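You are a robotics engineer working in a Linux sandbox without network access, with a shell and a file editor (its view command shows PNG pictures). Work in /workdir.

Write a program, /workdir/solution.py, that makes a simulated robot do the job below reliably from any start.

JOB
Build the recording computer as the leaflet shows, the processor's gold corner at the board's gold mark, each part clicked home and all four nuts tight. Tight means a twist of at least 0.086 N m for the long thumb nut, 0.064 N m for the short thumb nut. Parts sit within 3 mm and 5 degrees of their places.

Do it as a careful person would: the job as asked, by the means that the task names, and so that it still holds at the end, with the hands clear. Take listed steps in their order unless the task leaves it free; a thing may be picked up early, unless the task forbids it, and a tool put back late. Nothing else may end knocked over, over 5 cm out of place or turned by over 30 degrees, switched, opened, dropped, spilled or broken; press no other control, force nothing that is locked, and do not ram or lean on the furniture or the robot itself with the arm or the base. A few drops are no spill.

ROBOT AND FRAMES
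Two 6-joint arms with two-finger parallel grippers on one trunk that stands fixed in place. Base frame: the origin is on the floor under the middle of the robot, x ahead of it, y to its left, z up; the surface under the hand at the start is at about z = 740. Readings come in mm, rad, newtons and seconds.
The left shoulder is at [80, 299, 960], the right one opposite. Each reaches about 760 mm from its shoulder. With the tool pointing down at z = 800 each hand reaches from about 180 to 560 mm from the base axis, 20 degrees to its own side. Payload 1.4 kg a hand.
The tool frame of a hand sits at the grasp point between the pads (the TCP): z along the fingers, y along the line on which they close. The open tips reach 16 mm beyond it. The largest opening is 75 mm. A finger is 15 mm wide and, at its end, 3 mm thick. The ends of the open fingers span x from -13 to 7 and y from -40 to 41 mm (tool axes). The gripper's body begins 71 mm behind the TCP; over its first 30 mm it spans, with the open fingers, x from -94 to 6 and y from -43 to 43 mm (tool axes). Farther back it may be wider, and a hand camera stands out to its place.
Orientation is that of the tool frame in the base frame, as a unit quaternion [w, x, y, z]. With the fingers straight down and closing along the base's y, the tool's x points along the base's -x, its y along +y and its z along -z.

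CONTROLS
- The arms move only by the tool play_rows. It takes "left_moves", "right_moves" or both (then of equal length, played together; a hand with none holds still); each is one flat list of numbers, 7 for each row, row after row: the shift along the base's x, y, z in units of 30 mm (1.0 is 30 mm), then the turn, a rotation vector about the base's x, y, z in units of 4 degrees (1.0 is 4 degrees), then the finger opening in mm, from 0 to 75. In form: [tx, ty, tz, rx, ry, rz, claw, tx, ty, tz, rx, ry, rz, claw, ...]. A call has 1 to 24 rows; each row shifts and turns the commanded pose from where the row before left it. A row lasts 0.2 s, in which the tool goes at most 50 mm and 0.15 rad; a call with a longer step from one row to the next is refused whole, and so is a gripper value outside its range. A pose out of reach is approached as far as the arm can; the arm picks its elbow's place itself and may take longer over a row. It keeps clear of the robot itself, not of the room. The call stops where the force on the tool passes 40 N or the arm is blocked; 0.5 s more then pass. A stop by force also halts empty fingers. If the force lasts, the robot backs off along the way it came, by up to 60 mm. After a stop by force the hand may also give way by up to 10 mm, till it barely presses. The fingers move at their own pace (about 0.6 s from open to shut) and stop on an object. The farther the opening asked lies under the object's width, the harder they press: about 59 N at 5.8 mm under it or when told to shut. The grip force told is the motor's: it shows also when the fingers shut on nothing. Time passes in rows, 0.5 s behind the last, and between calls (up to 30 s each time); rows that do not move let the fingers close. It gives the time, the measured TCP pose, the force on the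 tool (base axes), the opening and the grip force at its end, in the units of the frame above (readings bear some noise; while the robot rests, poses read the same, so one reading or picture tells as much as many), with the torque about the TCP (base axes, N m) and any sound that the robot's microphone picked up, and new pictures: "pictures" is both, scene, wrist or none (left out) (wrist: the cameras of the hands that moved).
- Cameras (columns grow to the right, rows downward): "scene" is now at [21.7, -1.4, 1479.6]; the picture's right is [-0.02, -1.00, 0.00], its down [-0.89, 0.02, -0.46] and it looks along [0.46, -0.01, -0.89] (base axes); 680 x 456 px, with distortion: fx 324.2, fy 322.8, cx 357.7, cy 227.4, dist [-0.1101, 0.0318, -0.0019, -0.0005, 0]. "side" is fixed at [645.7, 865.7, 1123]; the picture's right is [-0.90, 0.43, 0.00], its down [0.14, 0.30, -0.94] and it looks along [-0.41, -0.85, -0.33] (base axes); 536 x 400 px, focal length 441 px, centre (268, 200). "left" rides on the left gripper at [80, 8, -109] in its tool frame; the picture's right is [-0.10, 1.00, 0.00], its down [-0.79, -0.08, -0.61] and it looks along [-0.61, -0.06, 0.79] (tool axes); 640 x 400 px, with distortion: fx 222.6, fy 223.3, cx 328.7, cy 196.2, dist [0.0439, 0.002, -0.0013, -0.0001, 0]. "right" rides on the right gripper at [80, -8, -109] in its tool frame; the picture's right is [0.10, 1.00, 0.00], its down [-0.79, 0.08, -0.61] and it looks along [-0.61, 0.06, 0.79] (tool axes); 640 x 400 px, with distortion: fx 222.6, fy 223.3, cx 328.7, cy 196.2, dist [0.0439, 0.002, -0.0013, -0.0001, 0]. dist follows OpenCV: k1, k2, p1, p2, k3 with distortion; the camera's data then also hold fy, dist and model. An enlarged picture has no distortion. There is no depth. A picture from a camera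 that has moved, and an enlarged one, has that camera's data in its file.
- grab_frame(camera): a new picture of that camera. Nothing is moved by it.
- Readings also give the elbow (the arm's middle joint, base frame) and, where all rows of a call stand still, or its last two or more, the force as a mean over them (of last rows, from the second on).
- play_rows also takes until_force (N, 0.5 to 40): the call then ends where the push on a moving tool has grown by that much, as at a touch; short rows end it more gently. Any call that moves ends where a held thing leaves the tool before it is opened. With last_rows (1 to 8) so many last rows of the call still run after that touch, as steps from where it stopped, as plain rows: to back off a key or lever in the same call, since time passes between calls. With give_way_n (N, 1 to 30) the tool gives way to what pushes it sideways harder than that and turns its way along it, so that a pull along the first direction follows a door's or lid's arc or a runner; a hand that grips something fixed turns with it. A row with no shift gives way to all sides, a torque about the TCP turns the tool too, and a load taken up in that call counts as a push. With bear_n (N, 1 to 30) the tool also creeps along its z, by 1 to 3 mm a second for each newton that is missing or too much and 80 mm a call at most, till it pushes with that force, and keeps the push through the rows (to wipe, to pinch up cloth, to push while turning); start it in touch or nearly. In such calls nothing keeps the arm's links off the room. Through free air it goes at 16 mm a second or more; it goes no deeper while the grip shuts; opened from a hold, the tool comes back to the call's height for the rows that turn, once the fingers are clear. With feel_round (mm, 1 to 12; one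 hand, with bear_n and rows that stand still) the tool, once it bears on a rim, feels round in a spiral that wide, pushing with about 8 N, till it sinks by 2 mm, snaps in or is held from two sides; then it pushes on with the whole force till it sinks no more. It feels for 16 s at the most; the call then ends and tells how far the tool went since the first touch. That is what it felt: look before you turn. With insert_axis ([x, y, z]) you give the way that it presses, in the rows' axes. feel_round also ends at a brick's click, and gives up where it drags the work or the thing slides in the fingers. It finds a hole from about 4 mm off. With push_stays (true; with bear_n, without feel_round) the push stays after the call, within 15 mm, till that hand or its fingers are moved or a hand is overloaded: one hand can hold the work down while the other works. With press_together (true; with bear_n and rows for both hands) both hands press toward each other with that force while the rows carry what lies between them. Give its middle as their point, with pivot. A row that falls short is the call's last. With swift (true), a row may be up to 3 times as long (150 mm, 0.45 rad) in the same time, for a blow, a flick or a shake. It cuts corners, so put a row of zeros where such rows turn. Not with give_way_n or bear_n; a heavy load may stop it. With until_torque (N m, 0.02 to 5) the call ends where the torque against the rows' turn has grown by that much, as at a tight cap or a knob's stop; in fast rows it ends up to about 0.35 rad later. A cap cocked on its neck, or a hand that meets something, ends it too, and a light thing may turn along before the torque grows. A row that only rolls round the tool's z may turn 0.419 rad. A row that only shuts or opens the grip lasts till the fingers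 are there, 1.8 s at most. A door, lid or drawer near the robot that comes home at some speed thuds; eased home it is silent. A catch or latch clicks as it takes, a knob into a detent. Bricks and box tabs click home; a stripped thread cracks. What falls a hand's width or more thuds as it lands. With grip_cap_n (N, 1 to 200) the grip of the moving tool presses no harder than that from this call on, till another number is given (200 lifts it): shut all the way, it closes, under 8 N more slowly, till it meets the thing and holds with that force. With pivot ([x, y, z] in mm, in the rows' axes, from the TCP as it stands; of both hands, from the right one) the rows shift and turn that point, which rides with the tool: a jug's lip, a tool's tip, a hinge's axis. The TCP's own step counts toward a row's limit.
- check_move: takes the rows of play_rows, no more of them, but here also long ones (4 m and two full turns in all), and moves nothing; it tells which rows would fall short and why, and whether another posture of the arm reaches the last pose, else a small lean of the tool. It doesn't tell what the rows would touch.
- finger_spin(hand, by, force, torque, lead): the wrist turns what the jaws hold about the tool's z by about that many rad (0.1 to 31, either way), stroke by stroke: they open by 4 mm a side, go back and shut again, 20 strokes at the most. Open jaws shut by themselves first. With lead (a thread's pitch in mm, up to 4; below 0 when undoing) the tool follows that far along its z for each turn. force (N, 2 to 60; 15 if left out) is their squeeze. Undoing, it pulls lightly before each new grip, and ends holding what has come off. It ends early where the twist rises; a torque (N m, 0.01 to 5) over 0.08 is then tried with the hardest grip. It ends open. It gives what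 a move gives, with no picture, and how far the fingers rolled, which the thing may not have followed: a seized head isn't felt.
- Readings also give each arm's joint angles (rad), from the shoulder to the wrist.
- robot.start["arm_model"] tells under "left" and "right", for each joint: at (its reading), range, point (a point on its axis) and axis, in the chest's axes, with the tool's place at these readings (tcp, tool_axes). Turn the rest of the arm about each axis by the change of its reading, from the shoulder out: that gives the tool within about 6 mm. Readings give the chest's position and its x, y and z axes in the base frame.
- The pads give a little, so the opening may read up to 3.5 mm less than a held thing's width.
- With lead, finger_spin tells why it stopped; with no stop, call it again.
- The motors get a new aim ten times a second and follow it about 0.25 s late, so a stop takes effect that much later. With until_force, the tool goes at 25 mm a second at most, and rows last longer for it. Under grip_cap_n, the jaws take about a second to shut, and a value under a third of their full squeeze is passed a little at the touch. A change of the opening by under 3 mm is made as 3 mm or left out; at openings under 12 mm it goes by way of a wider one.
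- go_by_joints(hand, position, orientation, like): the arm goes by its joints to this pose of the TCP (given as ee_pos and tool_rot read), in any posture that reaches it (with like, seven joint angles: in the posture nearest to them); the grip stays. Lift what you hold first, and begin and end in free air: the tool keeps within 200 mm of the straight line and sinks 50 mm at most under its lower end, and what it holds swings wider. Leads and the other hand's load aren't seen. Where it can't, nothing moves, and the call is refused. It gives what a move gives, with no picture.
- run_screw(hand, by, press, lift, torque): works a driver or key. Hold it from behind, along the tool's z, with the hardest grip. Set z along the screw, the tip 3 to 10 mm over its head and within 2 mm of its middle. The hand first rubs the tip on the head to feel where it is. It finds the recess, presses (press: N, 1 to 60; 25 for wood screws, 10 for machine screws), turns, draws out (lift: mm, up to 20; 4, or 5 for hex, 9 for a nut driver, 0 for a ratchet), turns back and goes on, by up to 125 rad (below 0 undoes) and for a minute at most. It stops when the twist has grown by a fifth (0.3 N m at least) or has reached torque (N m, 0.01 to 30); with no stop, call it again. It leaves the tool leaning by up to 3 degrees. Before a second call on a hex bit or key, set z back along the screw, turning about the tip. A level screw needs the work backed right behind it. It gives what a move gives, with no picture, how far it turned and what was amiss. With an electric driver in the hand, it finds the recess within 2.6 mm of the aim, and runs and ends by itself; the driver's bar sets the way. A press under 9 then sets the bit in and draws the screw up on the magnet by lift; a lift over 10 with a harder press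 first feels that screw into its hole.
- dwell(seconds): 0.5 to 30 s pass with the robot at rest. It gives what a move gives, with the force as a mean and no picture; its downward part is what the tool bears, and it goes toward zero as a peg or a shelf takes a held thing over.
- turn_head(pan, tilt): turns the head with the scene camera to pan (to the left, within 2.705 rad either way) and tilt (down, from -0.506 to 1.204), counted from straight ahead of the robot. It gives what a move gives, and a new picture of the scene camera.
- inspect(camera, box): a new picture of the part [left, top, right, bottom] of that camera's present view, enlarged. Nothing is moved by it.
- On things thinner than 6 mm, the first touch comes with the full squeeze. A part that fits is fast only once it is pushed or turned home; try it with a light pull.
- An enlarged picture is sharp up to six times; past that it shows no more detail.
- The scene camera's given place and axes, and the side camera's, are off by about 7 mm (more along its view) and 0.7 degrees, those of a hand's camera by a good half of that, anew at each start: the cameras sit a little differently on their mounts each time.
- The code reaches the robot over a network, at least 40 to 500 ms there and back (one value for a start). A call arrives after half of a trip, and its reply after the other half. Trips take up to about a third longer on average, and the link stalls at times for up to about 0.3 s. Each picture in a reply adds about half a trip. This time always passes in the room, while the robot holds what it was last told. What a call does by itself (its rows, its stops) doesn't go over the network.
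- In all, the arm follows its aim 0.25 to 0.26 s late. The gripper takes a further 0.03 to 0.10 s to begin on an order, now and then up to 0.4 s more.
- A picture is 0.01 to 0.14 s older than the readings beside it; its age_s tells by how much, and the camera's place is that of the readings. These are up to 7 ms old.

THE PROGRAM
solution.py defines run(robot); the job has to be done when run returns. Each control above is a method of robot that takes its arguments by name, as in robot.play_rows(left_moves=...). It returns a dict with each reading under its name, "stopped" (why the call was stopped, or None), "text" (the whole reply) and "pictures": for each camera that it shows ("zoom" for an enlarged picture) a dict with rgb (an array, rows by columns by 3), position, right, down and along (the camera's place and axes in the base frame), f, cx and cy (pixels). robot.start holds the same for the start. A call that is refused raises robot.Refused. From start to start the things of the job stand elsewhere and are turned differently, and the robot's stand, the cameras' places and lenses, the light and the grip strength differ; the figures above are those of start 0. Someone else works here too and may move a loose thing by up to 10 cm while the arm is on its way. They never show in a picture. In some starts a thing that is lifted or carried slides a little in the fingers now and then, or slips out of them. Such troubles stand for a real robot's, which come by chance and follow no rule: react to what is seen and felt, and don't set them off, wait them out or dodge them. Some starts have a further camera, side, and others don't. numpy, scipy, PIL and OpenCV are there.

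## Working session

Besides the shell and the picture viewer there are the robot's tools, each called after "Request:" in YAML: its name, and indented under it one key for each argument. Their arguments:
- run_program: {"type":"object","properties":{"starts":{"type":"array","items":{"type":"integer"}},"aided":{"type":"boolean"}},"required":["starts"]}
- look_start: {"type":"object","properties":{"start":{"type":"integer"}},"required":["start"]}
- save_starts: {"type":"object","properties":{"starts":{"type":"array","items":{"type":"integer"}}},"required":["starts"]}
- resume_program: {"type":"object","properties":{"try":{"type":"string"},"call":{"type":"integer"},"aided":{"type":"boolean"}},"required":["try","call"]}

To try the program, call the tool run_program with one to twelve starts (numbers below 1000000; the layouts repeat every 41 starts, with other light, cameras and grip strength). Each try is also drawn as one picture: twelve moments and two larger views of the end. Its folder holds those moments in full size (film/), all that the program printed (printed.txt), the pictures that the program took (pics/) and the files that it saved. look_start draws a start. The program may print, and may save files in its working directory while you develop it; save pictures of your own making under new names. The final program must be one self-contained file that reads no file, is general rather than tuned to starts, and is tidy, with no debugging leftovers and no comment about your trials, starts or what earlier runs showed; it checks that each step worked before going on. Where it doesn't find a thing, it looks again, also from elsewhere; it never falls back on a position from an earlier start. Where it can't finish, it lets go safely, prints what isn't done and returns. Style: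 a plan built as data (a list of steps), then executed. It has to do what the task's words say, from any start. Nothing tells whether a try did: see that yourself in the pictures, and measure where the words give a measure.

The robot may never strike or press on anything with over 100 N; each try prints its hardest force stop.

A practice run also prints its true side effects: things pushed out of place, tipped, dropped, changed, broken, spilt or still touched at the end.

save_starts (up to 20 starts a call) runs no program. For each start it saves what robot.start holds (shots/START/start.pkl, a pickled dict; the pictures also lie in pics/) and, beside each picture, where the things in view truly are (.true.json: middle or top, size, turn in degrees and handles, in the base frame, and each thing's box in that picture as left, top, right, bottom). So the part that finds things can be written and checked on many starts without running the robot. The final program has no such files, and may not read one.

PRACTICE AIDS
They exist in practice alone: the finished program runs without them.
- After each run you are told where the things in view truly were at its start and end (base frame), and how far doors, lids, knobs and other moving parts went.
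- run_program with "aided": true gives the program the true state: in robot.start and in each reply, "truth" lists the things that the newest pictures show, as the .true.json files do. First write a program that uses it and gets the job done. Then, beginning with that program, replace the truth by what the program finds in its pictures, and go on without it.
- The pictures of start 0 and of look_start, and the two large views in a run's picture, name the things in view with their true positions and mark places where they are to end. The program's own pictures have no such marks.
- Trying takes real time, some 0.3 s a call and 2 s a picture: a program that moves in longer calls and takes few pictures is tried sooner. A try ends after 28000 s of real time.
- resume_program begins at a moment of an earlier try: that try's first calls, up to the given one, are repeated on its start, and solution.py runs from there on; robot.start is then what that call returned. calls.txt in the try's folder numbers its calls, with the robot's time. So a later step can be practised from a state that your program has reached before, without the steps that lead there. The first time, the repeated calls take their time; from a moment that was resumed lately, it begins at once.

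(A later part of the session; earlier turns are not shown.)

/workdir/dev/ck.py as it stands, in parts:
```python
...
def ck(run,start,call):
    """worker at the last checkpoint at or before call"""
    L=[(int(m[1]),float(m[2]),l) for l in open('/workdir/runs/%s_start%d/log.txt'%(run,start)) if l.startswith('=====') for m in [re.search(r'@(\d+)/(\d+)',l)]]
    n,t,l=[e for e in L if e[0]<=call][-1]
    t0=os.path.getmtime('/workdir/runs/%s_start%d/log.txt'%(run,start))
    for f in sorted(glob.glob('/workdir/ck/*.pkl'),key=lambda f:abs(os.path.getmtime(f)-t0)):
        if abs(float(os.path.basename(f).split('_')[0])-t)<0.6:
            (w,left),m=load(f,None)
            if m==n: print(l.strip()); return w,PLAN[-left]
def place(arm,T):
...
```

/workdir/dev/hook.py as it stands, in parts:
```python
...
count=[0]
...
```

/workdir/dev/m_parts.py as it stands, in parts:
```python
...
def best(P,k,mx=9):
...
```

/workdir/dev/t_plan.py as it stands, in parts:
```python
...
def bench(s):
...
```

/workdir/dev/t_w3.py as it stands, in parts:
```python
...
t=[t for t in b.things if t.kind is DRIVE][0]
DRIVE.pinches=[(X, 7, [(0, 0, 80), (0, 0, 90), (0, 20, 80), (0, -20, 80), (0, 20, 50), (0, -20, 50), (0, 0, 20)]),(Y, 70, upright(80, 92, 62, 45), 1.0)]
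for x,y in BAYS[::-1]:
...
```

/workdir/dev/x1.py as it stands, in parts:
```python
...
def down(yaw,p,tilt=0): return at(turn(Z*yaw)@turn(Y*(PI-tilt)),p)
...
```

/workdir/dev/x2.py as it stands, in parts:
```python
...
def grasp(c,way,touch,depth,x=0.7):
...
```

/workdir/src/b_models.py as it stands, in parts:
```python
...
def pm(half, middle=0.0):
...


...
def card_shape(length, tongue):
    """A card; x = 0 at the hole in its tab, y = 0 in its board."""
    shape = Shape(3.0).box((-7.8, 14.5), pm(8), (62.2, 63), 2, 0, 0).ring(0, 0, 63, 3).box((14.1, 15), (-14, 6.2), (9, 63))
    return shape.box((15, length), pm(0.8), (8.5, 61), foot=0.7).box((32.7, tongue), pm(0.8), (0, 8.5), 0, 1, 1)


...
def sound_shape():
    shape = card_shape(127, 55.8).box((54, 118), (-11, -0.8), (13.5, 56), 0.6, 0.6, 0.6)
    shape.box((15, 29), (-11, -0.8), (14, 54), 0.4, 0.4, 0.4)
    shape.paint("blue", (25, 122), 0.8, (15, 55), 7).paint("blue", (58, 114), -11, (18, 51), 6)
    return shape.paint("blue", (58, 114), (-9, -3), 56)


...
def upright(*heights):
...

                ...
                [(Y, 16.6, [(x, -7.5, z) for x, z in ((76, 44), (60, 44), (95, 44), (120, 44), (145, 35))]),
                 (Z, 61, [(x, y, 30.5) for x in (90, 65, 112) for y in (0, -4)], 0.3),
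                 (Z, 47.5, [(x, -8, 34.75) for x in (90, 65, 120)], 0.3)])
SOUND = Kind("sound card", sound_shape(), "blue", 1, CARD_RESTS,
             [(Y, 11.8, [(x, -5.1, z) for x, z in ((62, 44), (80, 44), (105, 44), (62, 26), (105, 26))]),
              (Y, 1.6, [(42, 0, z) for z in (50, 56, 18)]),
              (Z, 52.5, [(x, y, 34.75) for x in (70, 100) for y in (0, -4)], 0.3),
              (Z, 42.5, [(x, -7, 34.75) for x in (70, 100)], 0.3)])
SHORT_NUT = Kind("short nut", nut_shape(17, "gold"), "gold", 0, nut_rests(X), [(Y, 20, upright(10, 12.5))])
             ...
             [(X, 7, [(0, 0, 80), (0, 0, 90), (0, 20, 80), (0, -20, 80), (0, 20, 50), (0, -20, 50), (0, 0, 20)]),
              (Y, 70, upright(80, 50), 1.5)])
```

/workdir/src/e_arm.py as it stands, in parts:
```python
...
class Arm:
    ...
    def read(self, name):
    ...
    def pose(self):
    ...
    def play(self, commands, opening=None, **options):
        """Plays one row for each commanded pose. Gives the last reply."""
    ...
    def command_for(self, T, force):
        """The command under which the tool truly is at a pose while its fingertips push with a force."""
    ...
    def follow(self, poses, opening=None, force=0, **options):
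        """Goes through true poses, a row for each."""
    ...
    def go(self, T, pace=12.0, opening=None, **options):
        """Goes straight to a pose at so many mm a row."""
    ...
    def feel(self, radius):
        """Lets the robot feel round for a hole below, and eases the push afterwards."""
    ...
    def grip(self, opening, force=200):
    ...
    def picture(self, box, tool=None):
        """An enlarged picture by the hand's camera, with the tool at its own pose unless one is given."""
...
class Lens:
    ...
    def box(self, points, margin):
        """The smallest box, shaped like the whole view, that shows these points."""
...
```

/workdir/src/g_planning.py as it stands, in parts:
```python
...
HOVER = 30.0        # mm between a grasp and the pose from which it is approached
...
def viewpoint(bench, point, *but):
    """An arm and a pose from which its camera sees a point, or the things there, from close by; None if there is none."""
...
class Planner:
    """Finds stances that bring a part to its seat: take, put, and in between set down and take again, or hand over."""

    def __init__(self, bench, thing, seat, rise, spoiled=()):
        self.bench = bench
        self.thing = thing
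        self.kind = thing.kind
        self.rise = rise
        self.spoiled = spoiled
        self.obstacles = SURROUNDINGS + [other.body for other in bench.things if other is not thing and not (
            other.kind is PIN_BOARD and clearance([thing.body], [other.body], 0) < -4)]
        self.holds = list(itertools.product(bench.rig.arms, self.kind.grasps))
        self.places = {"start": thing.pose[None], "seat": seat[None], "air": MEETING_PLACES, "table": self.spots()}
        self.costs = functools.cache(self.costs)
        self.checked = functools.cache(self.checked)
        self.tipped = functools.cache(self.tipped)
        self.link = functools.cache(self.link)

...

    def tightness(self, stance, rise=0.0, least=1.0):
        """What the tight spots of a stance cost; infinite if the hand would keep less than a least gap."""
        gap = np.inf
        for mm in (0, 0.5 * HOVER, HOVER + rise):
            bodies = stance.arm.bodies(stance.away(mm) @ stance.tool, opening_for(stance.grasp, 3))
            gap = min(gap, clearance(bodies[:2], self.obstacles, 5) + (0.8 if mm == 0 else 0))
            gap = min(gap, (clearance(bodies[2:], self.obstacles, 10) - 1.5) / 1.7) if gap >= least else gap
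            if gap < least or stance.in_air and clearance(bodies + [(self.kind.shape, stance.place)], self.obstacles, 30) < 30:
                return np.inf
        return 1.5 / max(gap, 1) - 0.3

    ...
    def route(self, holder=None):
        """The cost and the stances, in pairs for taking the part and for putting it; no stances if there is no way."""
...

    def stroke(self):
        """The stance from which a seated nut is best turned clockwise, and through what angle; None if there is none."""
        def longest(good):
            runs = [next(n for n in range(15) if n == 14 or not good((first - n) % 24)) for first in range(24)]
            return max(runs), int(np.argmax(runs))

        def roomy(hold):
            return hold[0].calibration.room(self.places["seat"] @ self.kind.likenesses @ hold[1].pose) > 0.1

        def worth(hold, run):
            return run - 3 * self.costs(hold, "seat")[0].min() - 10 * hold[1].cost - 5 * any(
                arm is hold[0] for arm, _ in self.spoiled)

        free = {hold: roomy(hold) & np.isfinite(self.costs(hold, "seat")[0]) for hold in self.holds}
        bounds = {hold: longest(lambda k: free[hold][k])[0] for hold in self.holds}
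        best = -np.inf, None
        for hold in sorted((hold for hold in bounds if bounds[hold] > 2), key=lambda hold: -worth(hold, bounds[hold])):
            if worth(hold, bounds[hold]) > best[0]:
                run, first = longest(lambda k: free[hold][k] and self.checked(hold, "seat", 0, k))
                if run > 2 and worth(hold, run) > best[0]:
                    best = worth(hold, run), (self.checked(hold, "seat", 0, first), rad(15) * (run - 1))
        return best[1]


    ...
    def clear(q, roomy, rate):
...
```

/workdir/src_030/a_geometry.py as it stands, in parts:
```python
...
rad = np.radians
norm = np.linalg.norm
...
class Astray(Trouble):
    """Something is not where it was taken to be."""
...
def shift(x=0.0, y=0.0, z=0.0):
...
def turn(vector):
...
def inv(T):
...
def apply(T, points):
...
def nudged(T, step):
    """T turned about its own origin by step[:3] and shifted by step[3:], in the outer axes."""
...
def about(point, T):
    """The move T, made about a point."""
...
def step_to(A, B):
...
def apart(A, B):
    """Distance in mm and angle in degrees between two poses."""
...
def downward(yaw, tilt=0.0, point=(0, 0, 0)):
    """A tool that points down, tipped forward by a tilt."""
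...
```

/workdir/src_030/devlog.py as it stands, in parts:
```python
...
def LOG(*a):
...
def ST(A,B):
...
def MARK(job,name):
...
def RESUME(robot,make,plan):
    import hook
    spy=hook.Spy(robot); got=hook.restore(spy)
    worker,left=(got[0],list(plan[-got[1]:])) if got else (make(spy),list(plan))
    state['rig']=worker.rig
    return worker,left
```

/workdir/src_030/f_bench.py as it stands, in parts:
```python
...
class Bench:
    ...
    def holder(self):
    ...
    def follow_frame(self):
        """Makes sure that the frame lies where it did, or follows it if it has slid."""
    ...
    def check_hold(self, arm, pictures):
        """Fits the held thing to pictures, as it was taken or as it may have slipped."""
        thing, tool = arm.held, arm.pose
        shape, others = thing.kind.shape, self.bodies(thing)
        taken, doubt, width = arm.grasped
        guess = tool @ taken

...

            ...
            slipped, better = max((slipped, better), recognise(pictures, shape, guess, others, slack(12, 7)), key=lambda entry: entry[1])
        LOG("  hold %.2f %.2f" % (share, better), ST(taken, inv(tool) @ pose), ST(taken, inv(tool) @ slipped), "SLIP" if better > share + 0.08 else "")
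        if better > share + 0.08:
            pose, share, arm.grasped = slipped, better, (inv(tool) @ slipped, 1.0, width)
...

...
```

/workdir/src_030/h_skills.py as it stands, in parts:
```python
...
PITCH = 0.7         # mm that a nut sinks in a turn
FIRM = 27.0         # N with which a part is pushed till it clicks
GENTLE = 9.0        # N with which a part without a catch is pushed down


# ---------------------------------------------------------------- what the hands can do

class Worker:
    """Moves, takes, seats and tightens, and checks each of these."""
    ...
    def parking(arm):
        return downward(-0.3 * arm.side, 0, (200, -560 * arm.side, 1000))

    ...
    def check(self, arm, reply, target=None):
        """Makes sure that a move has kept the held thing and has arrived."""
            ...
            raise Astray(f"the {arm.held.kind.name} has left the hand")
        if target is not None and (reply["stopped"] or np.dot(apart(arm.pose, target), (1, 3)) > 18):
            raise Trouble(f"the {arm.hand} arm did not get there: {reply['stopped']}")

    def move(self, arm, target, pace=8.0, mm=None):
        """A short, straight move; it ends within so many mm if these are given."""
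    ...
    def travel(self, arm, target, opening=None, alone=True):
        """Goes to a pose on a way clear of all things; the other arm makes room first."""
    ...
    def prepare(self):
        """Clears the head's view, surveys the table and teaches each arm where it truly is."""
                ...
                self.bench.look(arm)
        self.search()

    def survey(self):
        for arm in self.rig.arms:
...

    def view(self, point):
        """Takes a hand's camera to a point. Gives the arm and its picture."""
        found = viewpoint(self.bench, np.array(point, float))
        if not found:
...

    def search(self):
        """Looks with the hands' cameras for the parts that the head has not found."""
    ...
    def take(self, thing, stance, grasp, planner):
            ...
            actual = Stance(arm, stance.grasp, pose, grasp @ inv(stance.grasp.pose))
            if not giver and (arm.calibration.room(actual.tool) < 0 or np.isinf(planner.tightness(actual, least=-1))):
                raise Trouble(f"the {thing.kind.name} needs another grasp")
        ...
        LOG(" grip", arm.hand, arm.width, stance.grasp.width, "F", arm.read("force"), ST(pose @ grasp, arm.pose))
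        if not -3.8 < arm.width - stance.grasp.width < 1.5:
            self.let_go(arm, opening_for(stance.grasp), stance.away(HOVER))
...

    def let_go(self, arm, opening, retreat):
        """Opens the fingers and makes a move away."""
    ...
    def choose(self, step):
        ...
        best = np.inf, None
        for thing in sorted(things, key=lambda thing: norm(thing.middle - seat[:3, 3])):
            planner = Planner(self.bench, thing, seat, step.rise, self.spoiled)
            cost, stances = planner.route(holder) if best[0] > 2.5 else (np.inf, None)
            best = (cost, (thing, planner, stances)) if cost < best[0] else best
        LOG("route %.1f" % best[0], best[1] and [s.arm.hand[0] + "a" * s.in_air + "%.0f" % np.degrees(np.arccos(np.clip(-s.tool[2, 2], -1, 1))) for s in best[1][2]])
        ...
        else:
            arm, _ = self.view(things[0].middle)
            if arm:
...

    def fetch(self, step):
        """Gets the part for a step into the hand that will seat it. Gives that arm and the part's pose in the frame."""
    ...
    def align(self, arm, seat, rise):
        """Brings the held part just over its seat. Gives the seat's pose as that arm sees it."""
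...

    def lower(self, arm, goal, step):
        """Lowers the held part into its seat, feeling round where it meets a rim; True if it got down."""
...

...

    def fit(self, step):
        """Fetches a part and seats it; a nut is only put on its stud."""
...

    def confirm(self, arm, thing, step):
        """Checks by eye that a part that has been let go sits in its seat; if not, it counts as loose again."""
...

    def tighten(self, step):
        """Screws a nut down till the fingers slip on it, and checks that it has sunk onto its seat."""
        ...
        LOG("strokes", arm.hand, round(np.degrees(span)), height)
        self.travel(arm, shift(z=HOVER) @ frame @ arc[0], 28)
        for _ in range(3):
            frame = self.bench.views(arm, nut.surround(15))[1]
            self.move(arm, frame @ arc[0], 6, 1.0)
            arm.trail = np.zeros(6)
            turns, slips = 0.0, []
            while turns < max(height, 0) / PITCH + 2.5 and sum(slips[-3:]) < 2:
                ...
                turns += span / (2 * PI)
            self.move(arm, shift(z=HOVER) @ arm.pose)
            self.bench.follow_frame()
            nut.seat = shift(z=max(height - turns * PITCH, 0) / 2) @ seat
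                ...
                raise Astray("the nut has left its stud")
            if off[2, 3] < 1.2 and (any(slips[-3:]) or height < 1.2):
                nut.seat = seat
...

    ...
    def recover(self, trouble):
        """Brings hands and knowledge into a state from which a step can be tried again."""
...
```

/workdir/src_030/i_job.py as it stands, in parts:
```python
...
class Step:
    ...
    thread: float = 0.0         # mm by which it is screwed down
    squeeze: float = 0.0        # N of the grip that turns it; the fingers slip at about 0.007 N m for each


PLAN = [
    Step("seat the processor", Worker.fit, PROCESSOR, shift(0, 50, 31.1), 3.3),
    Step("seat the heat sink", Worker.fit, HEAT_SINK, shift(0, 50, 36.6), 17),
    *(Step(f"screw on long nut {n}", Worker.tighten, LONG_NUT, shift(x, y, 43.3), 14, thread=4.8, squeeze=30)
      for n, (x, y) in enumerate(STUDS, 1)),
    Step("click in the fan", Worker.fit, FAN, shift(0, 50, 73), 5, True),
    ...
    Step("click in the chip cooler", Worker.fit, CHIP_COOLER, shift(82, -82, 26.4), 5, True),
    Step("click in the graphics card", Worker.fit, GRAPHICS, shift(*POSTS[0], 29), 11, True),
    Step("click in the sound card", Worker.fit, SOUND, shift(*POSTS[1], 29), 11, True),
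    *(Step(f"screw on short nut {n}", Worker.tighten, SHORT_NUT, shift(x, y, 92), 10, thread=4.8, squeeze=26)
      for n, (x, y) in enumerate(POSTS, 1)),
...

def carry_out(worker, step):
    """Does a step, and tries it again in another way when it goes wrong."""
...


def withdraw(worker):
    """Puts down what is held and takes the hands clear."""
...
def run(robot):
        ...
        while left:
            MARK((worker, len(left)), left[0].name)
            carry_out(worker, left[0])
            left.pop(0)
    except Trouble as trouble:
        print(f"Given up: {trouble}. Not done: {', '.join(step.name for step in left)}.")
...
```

View /workdir/v/s.png

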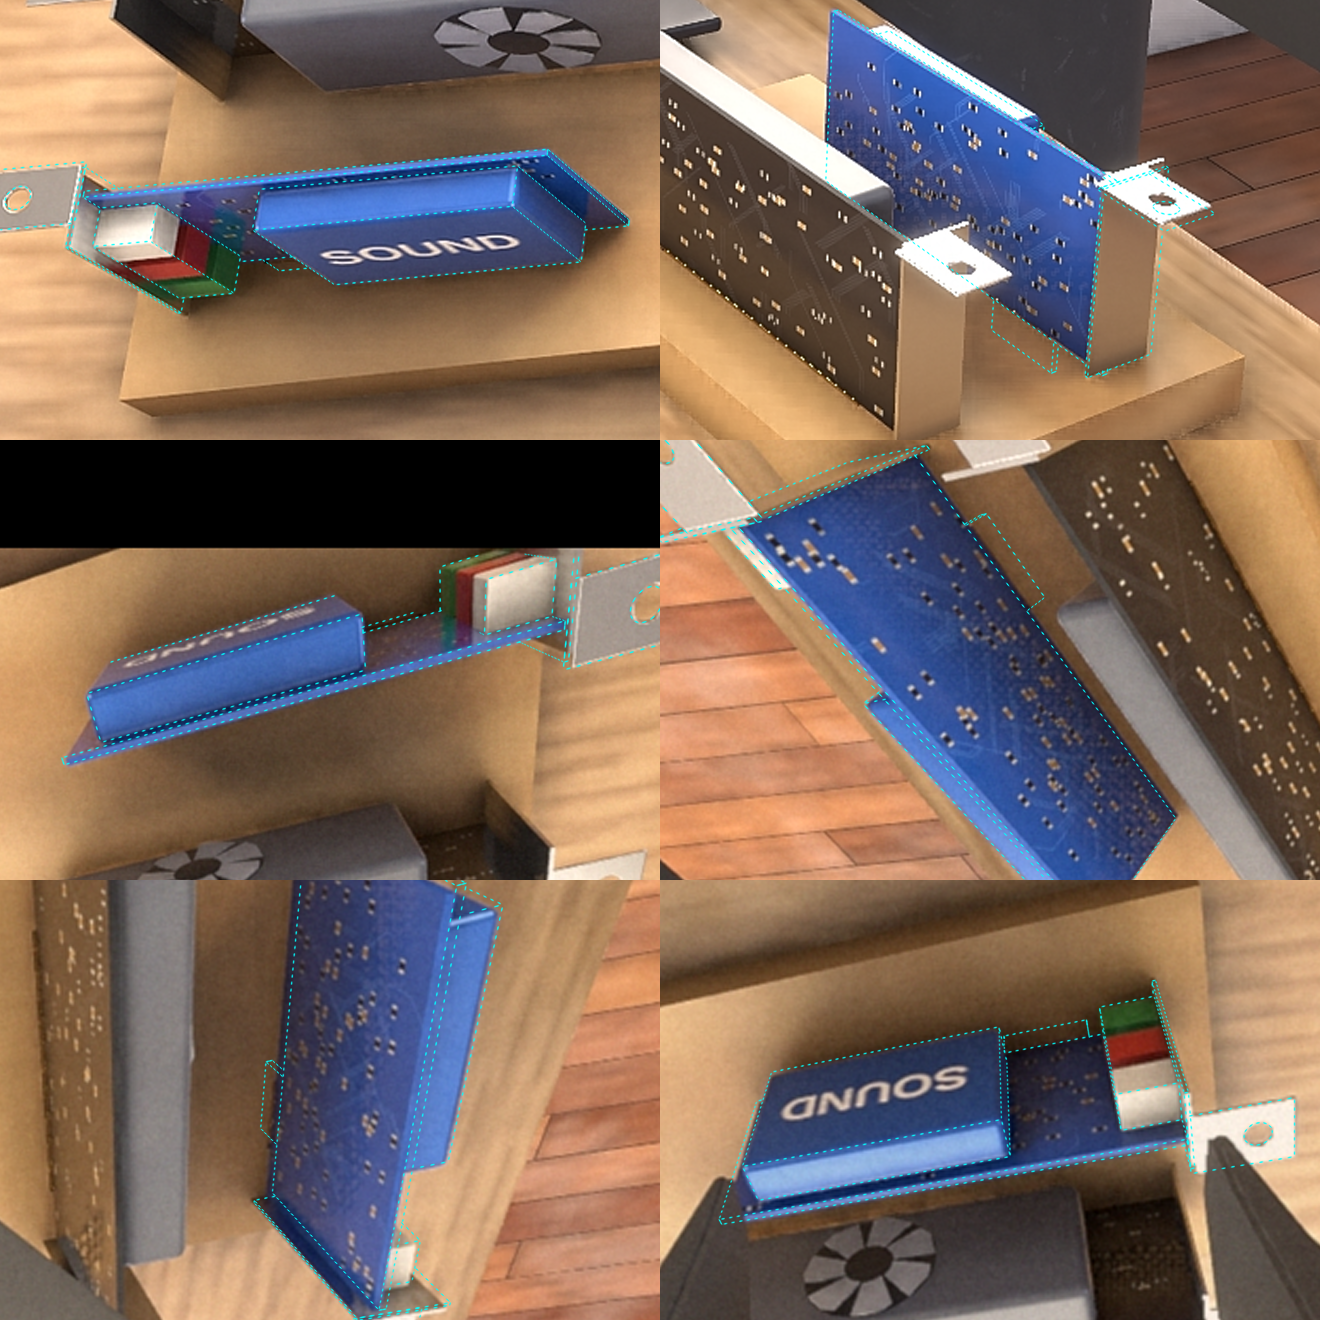

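```bash
cd /workdir && python - <<'E'
def sub(f,a,b):
    s=open(f).read(); assert s.count(a)==1,(f,a,s.count(a)); open(f,'w').write(s.replace(a,b))
f='src/b_models.py'
sub(f,'''    return shape.box((15, length), pm(0.8), (8.5, 61), foot=0.7).box((32.7, tongue), pm(0.8), (0, 8.5), 0, 1, 1)''','''    return shape.box((15, length), pm(0.8), (9.2, 61.4), foot=0.7).box((32.7, tongue), pm(0.8), (0, 9.2), 0, 1, 1)''')
sub(f,'''card_shape(127, 55.8).box((54, 118), (-11, -0.8), (13.5, 56), 0.6, 0.6, 0.6)''','''card_shape(127.6, 55.8).box((55.1, 118.4), (-11.5, -0.8), (14, 56.4), 0.6, 0.6, 0.6)''')
sub(f,'''(-11, -0.8), (14, 54), 0.4''','''(-10.9, -0.8), (13, 54), 0.4''')
sub(f,'''(58, 114), -11, (18, 51)''','''(58, 114), -11.5, (18, 51)''')
sub(f,'''(58, 114), (-9, -3), 56)''','''(58, 114), (-9, -3), 56.4)''')
sub(f,'''(Y, 11.8, [(x, -5.1, z) for x, z in ((62, 44), (80, 44), (105, 44), (62, 26), (105, 26))])''','''(Y, 12.3, [(x, -5.35, z) for x, z in ((64, 44), (80, 44), (105, 44), (64, 26), (105, 26))])''')
sub(f,'''(Z, 52.5, [(x, y, 34.75) for x in (70, 100)''','''(Z, 52.2, [(x, y, 35.3) for x in (70, 100)''')
sub(f,'''(Z, 42.5, [(x, -7, 34.75)''','''(Z, 42.4, [(x, -7, 35.2)''')
sub(f,'''(Z, 61, [(x, y, 30.5)''','''(Z, 61.4, [(x, y, 30.7)''')
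sub(f,'''(Y, 70, upright(80, 50), 1.5)''','''(Y, 70, upright(80, 92, 62, 45), 1.0)''')
f='src/g_planning.py'
sub(f,'''rise, spoiled=()):''','''rise, spoiled=(), least=1.0):''')
sub(f,'''        self.spoiled = spoiled
''','''        self.spoiled = spoiled
        self.least = least          # the gap (mm) that the fingers have to keep
''')
sub(f,'''    def tightness(self, stance, rise=0.0, least=1.0):
        """What the tight spots of a stance cost; infinite if the hand would keep less than a least gap."""
        gap = np.inf
''','''    def tightness(self, stance, rise=0.0, grace=0.0):
        """What the tight spots of a stance cost; infinite if the hand would keep less than the least gap."""
        gap, least = np.inf, self.least - grace
''')
sub(f,'''        return 1.5 / max(gap, 1) - 0.3''','''        return 1.5 / max(gap, 1) - 0.3 + 2 * max(1 - gap, 0)''')
f='src/f_bench.py'
sub(f,'''"SLIP" if better > share + 0.08 else "")
        if better > share + 0.08:''','''"SLIP" if better > share + 0.05 else "")
        if better > share + 0.05:''')
f='src/h_skills.py'
sub(f,'''        if target is not None and (reply["stopped"] or np.dot(apart(arm.pose, target), (1, 3)) > 18):
''','''        if target is not None and (reply["stopped"] not in (None, "out of reach") or np.dot(apart(arm.pose, target), (1, 3)) > 18):
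            arm.play([arm.reading])
''')
sub(f,'''downward(-0.3 * arm.side, 0, (200, -560 * arm.side, 1000))''','''downward(-0.3 * arm.side, 0.15, (215, -560 * arm.side, 1000))''')
sub(f,'''    def view(self, point):
        """Takes a hand's camera to a point. Gives the arm and its picture."""
        found = viewpoint(self.bench, np.array(point, float))''','''    def view(self, point, *things):
        """Takes a hand's camera to a point, or to the things there. Gives the arm and its picture."""
        found = viewpoint(self.bench, np.array(point, float), *things)''')
sub(f,'''planner.tightness(actual, least=-1)''','''planner.tightness(actual, grace=2)''')
sub(f,'''stance.grasp.width < 1.5:''','''stance.grasp.width < 2.5:''')
sub(f,'''            self.search()
            raise (Astray''','''            self.search()
            self.bench.ghosts.clear()
            raise (Astray''')
sub(f,'''        for thing in sorted(things, key=lambda thing: norm(thing.middle - seat[:3, 3])):
            planner = Planner(self.bench, thing, seat, step.rise, self.spoiled)
            cost, stances = planner.route(holder) if best[0] > 2.5 else (np.inf, None)
''','''        for least, thing in itertools.product((1.0, -2.0), sorted(things, key=lambda thing: norm(thing.middle - seat[:3, 3]))):
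            if best[0] < (2.5 if least > 0 else np.inf):
                break
            planner = Planner(self.bench, thing, seat, step.rise, self.spoiled, least)
            cost, stances = planner.route(holder)
''')
sub(f,'''self.view(things[0].middle)''','''self.view(things[0].middle, things[0])''')
s=open(f).read(); a=s.index('    def lower(self'); b=s.index('    def fit(self')
s=s[:a]+'''    def sink(self, arm, level, step):
        """Lowers the held part towards a level of the tool, at first only just past the rim; True if it got down."""
        rim = step.rise - step.thread
        for depth, allowed in [(rim - 5.5, 3.2)] * (rim > 8) + [(-1.5, 5 if step.clicks else min(0.4 * rim, 3.5) + 1.5)]:
            if arm.pose[2, 3] - level[2, 3] > depth + 1:
                self.check(arm, arm.go(shift(z=depth) @ level, 2, until_force=12))
            LOG(" lower", "h %.1f" % (arm.pose[2, 3] - level[2, 3]), "F", arm.read("force"), arm.read("wrist_torque") * 10, ST(level, arm.pose), self.rig.sounds)
            if arm.pose[2, 3] - level[2, 3] > depth + allowed:
                return False
        return True

    def lower(self, arm, goal, step):
        """Lowers the held part into its seat; where it meets the rim, it feels round or tries close by. True if it got down."""
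        level = goal @ inv(arm.hold)
        if self.sink(arm, level, step):
            return True
        if step.clicks:
            arm.feel(3)
            return self.sink(arm, level, step)
        for x, y in PECKS:
            self.move(arm, shift(x, y, step.rise - step.thread + 2.5) @ level, 4, 0.6)
            if self.sink(arm, shift(x, y) @ level, step):
                return True
        return False

    def press(self, arm, goal, most):
        """Pushes the held part straight down ever harder, till it clicks or so many newtons bear on it."""
        level, force = goal @ inv(arm.hold), np.zeros(3)
        level = shift(z=max(arm.pose[2, 3] - level[2, 3] - 1, 0)) @ level
        for _ in range(12):
            felt, clicked, command = arm.read("force"), "snap" in self.rig.sounds, arm.command
            force += np.r_[0.5 * (felt - np.clip(felt, -3, 3))[:2], -3.5]
            reply = arm.follow([level], force=force)
            LOG("  press", force, arm.read("force"), arm.read("wrist_torque") * 10, ST(goal @ inv(arm.hold), arm.pose), self.rig.sounds, reply["stopped"])
            if reply["stopped"] == "out of reach":
                arm.command = command
            if clicked or reply["stopped"] or min(felt[2], arm.read("force")[2]) > most:
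                break
        level = shift(z=0.5) @ goal @ inv(arm.hold) if "snap" in self.rig.sounds else level
        self.check(arm, arm.play([arm.command_for(level, force * share * (not reply["stopped"])) for share in (0.7, 0.4, 0.15, 0)]))

'''+s[b:]
a=s.index('    def stroke(self'); b=s.index('    def tighten(self')
s=s[:a]+'''    def stroke(self, arm, poses, axis):
        """Grips a nut at the first of the poses, turns it through them and lets go. True if it resisted."""
        arm.grip(0, SQUEEZE)
        if not 15 < arm.width < 21.5:
            self.let_go(arm, 28, shift(z=HOVER))
            raise Astray("the nut is not between the fingers")
        reply = arm.follow(poses[1:], until_torque=TIGHT)
        twist = arm.read("wrist_torque")[2] + np.cross(arm.pose[:3, 3] - axis, arm.read("force"))[2] / 1000
        LOG("  stroke %.2f" % twist, "F", arm.read("force"), arm.width, ST(poses[-1], arm.pose), self.rig.sounds, reply["stopped"])
        arm.grip(28)
        return twist > TIGHT or reply["stopped"] not in (None, "out of reach")

    def wind(self, arm, poses, axis, turns):
        """Turns a nut, stroke by stroke, till it resists twice in a row or for so many turns. Gives them and whether it did."""
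        made, resisted = 0.0, 0
        while True:
            resisted = resisted + 1 if self.stroke(arm, poses, axis) else 0
            reached = int(np.argmin([apart(arm.pose, pose)[1] for pose in poses]))
            made += reached * apart(*poses[:2])[1] / 360
            if resisted > 1 or made > turns:
                return made, resisted > 0
            self.check(arm, arm.follow(poses[reached::-1]), poses[0])

'''+s[b:]
a=s.index('            turns, slips = 0.0, []'); b=s.index('            self.move(arm, shift(z=HOVER) @ arm.pose)\n            self.bench.follow_frame()')
s=s[:a]+'''            turns, resisted = self.wind(arm, [frame @ tool for tool in arc], (frame @ seat)[:3, 3], max(height, 0) / PITCH + 2)
'''+s[b:]
s=s.replace('''            if off[2, 3] < 1.2 and (any(slips[-3:]) or height < 1.2):''','''            if off[2, 3] < 1.8 and (resisted or height < 1.8):''')
s=s.replace('''        self.travel(arm, shift(z=HOVER) @ frame @ arc[0], 28)
        for _ in range(3):
''','''        for _ in range(3):
            self.travel(arm, shift(z=HOVER) @ frame @ arc[0], 28)
''')
s=s.replace('''GENTLE = 9.0        # N with which a part without a catch is pushed down
''','''GENTLE = 9.0        # N with which a part without a catch is pushed down
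SQUEEZE = 34.0      # N of the grip that turns a nut; the fingers slip on it at about 0.22 N m
TIGHT = 0.15        # N m at which a nut counts as tight
PECKS = [(r * np.cos(a), r * np.sin(a)) for r, a in zip((0.8, 0.8, 0.8, 1.5, 1.5, 1.5), rad([0, 120, 240, 60, 180, 300]))]
''')
open(f,'w').write(s)
f='src/i_job.py'
sub(f,'''    squeeze: float = 0.0        # N of the grip that turns it; the fingers slip at about 0.007 N m for each
''','')
sub(f,'shift(0, 50, 31.1), 3.3','shift(0, 50, 30.9), 3.5')
sub(f,'shift(x, y, 43.3), 14, thread=4.8, squeeze=30','shift(x, y, 43.6), 13.7, thread=4.5')
sub(f,'shift(x, y, 92), 10, thread=4.8, squeeze=26','shift(x, y, 92.8), 9.2, thread=4.2')
sub(f,'POSTS[0], 29), 11,','POSTS[0], 29.9), 10,')
sub(f,'POSTS[1], 29), 11,','POSTS[1], 29.9), 10,')
sub(f,'''            MARK((worker, len(left)), left[0].name)
            carry_out(worker, left[0])
            left.pop(0)
''','''            step = next_step(worker, left)
            MARK((worker, [PLAN.index(step) for step in left]), step.name)
            try:  # dev
                carry_out(worker, step)  # dev
            except Trouble as trouble:  # dev
                print("FAILED", step.name, trouble)  # dev
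                LOG("FAILED", step.name)
                withdraw(worker)  # dev
            # final: carry_out(worker, step)
            left.remove(step)
''')
sub(f,'''def carry_out(''','''def next_step(worker, left):
    """The next step; of like parts, the one that goes in farthest away, so that the others are not in its way."""
    return max((step for step in left if step.kind is left[0].kind), key=lambda step: (worker.bench.frame.pose @ step.seat)[0, 3])


def carry_out(''')
sub('src/devlog.py','list(plan[-got[1]:])','[plan[k] for k in got[1]]')
sub('dev/ck.py','return w,PLAN[-left]','return w,(PLAN[-left] if isinstance(left,int) else next_step(w,[PLAN[k] for k in left]))')
E
sed -n '/def fit(self/,/def confirm/p' src/h_skills.py
```

```text
    def fit(self, step):
        """Fetches a part and seats it; a nut is only put on its stud."""
        arm, seat = self.fetch(step)
        thing, rested = arm.held, shift(z=step.thread)
        for tries in range(3):
            goal = rested @ self.align(arm, seat, step.rise)
            self.rig.sounds = ""
            down = self.lower(arm, goal, step)
            if down and not step.thread:
                self.press(arm, goal, FIRM if step.clicks else GENTLE)
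            if "snap" in self.rig.sounds or down and not step.clicks:
                break
            self.move(arm, shift(z=step.rise + 12) @ goal @ inv(arm.hold), 4)
            arm.grasped = arm.hold, 1.0, arm.grasped[2]
        else:
            raise Trouble(f"the {thing.kind.name} does not go home")
        self.let_go(arm, min(arm.grasped[2] + 8, 75), shift(z=HOVER))
        thing.seat, thing.pose = rested @ seat, self.bench.frame.pose @ rested @ seat
        self.bench.follow_frame()
        self.confirm(arm, thing, step)

    def confirm(self, arm, thing, step):
```

```bash
cd /workdir && cat > exp/stick.py <<'E'
import sys,os; sys.path.insert(0,'/workdir/src')
from i_job import *
def trial(w,arm,G,v):
    H=inv(arm.hold); s=1 if apply(H,12*Z)[1]>=0 else -1
    def P(dx=0,dy=0,h=0,tilt=0): return G@shift(dx,s*dy,h)@about((0,s*66.7,0),turn(X*-s*rad(tilt)))@H
    def log(tag,T):
        e=step_to(inv(G)@T@arm.hold,inv(G)@arm.pose@arm.hold); R=G[:3,:3].T
        c=apply(inv(G)@arm.pose@arm.hold,[(0,s*66.7,0),(0,-s*66.7,0)])
        LOG('  st',v,tag,'low',c[0]-(0,s*66.7,0),'high',c[1]+(0,s*66.7,0),'F',R@arm.read('force'),'T',10*R@arm.read('wrist_torque'),'s',s,w.rig.sounds)
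    ax,ay=G[:3,0],G[:3,1]
    def play(tag,A,B,n,fx=0,fy=0):
        rows=[arm.command_for(nudged(A,step_to(A,B)*(k+1)/n),(fx*np.sin(PI*(k+1)/2)*ax+fy*np.sin(PI*k/2)*ay)*(k<n-1)) for k in range(n)]
        r=arm.play(rows); log(tag+(' STOP' if r['stopped'] else ''),B)
    if v=='plain':
        play('down',P(h=9),P(h=-1.5),5)
    elif v=='dither':
        play('down',P(h=9),P(h=2.5),3)
        play('dith',P(h=2.5),P(h=1),13,2.5,2.5)
        play('end',P(h=1),P(h=-1.5),2)
    else:
        t=4 if v=='tilt4d' else 2.5; f=2.5*v.endswith('d')
        A=P(dy=-2.5,h=8.5,tilt=t); w.move(arm,A,6,0.5); log('over',A)
        B=P(dy=-2.5,h=1.5,tilt=t); play('down',A,B,4)
        if f: play('dith',B,B,9,f)
        C=P(dy=3,h=1.5,tilt=t); play('slide',B,C,4)
        D=P(dy=2,h=1.5); play('level',C,D,9,0.6*f)
        play('end',D,P(dy=0.3,h=-1.5),3)
    return arm.pose[2,3]-P()[2,3]
def run(robot):
    w,_=RESUME(robot,lambda spy: Worker(spy,[s.kind for s in PLAN]),PLAN); n=int(os.getcwd().split('start')[-1])
    w.prepare(); V=['plain','dither','tilt','tiltd','tilt4d']; rng=np.random.default_rng(n)
    for i,step in enumerate([s for s in PLAN if s.kind is MEMORY][n%2:][:3]):
        try:
            LOG('=====',step.name); arm,seat=w.fetch(step); thing=arm.held
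            order=list(rng.permutation(V))[:3]; real=V[1+(n+i)%4]
            for k,v in enumerate(order+[real]*2):
                G=w.align(arm,seat,step.rise); w.rig.sounds=''
                h=trial(w,arm,G,v); LOG('RESULT',v,'%.1f'%h,'tilt %.0f'%np.degrees(np.arccos(-arm.pose[2,2])),w.rig.sounds)
                if k>=3 and h<4.5 and 'snap' not in w.rig.sounds: w.press(arm,G,22); LOG('PRESSED',v,w.rig.sounds)
                if 'snap' in w.rig.sounds: break
                w.move(arm,shift(z=step.rise+12)@G@inv(arm.hold),4); arm.grasped=arm.hold,1.0,arm.grasped[2]
            else:
                return
            w.let_go(arm,15,shift(z=HOVER)); thing.seat,thing.pose=seat,w.bench.frame.pose@seat
            w.bench.follow_frame(); w.confirm(arm,thing,step)
        except Trouble as t:
            LOG('TROUBLE',t); w.recover(t)
            if w.bench.holder(): return
E
cp exp/stick.py solution.py
```

```text
(no output)
```

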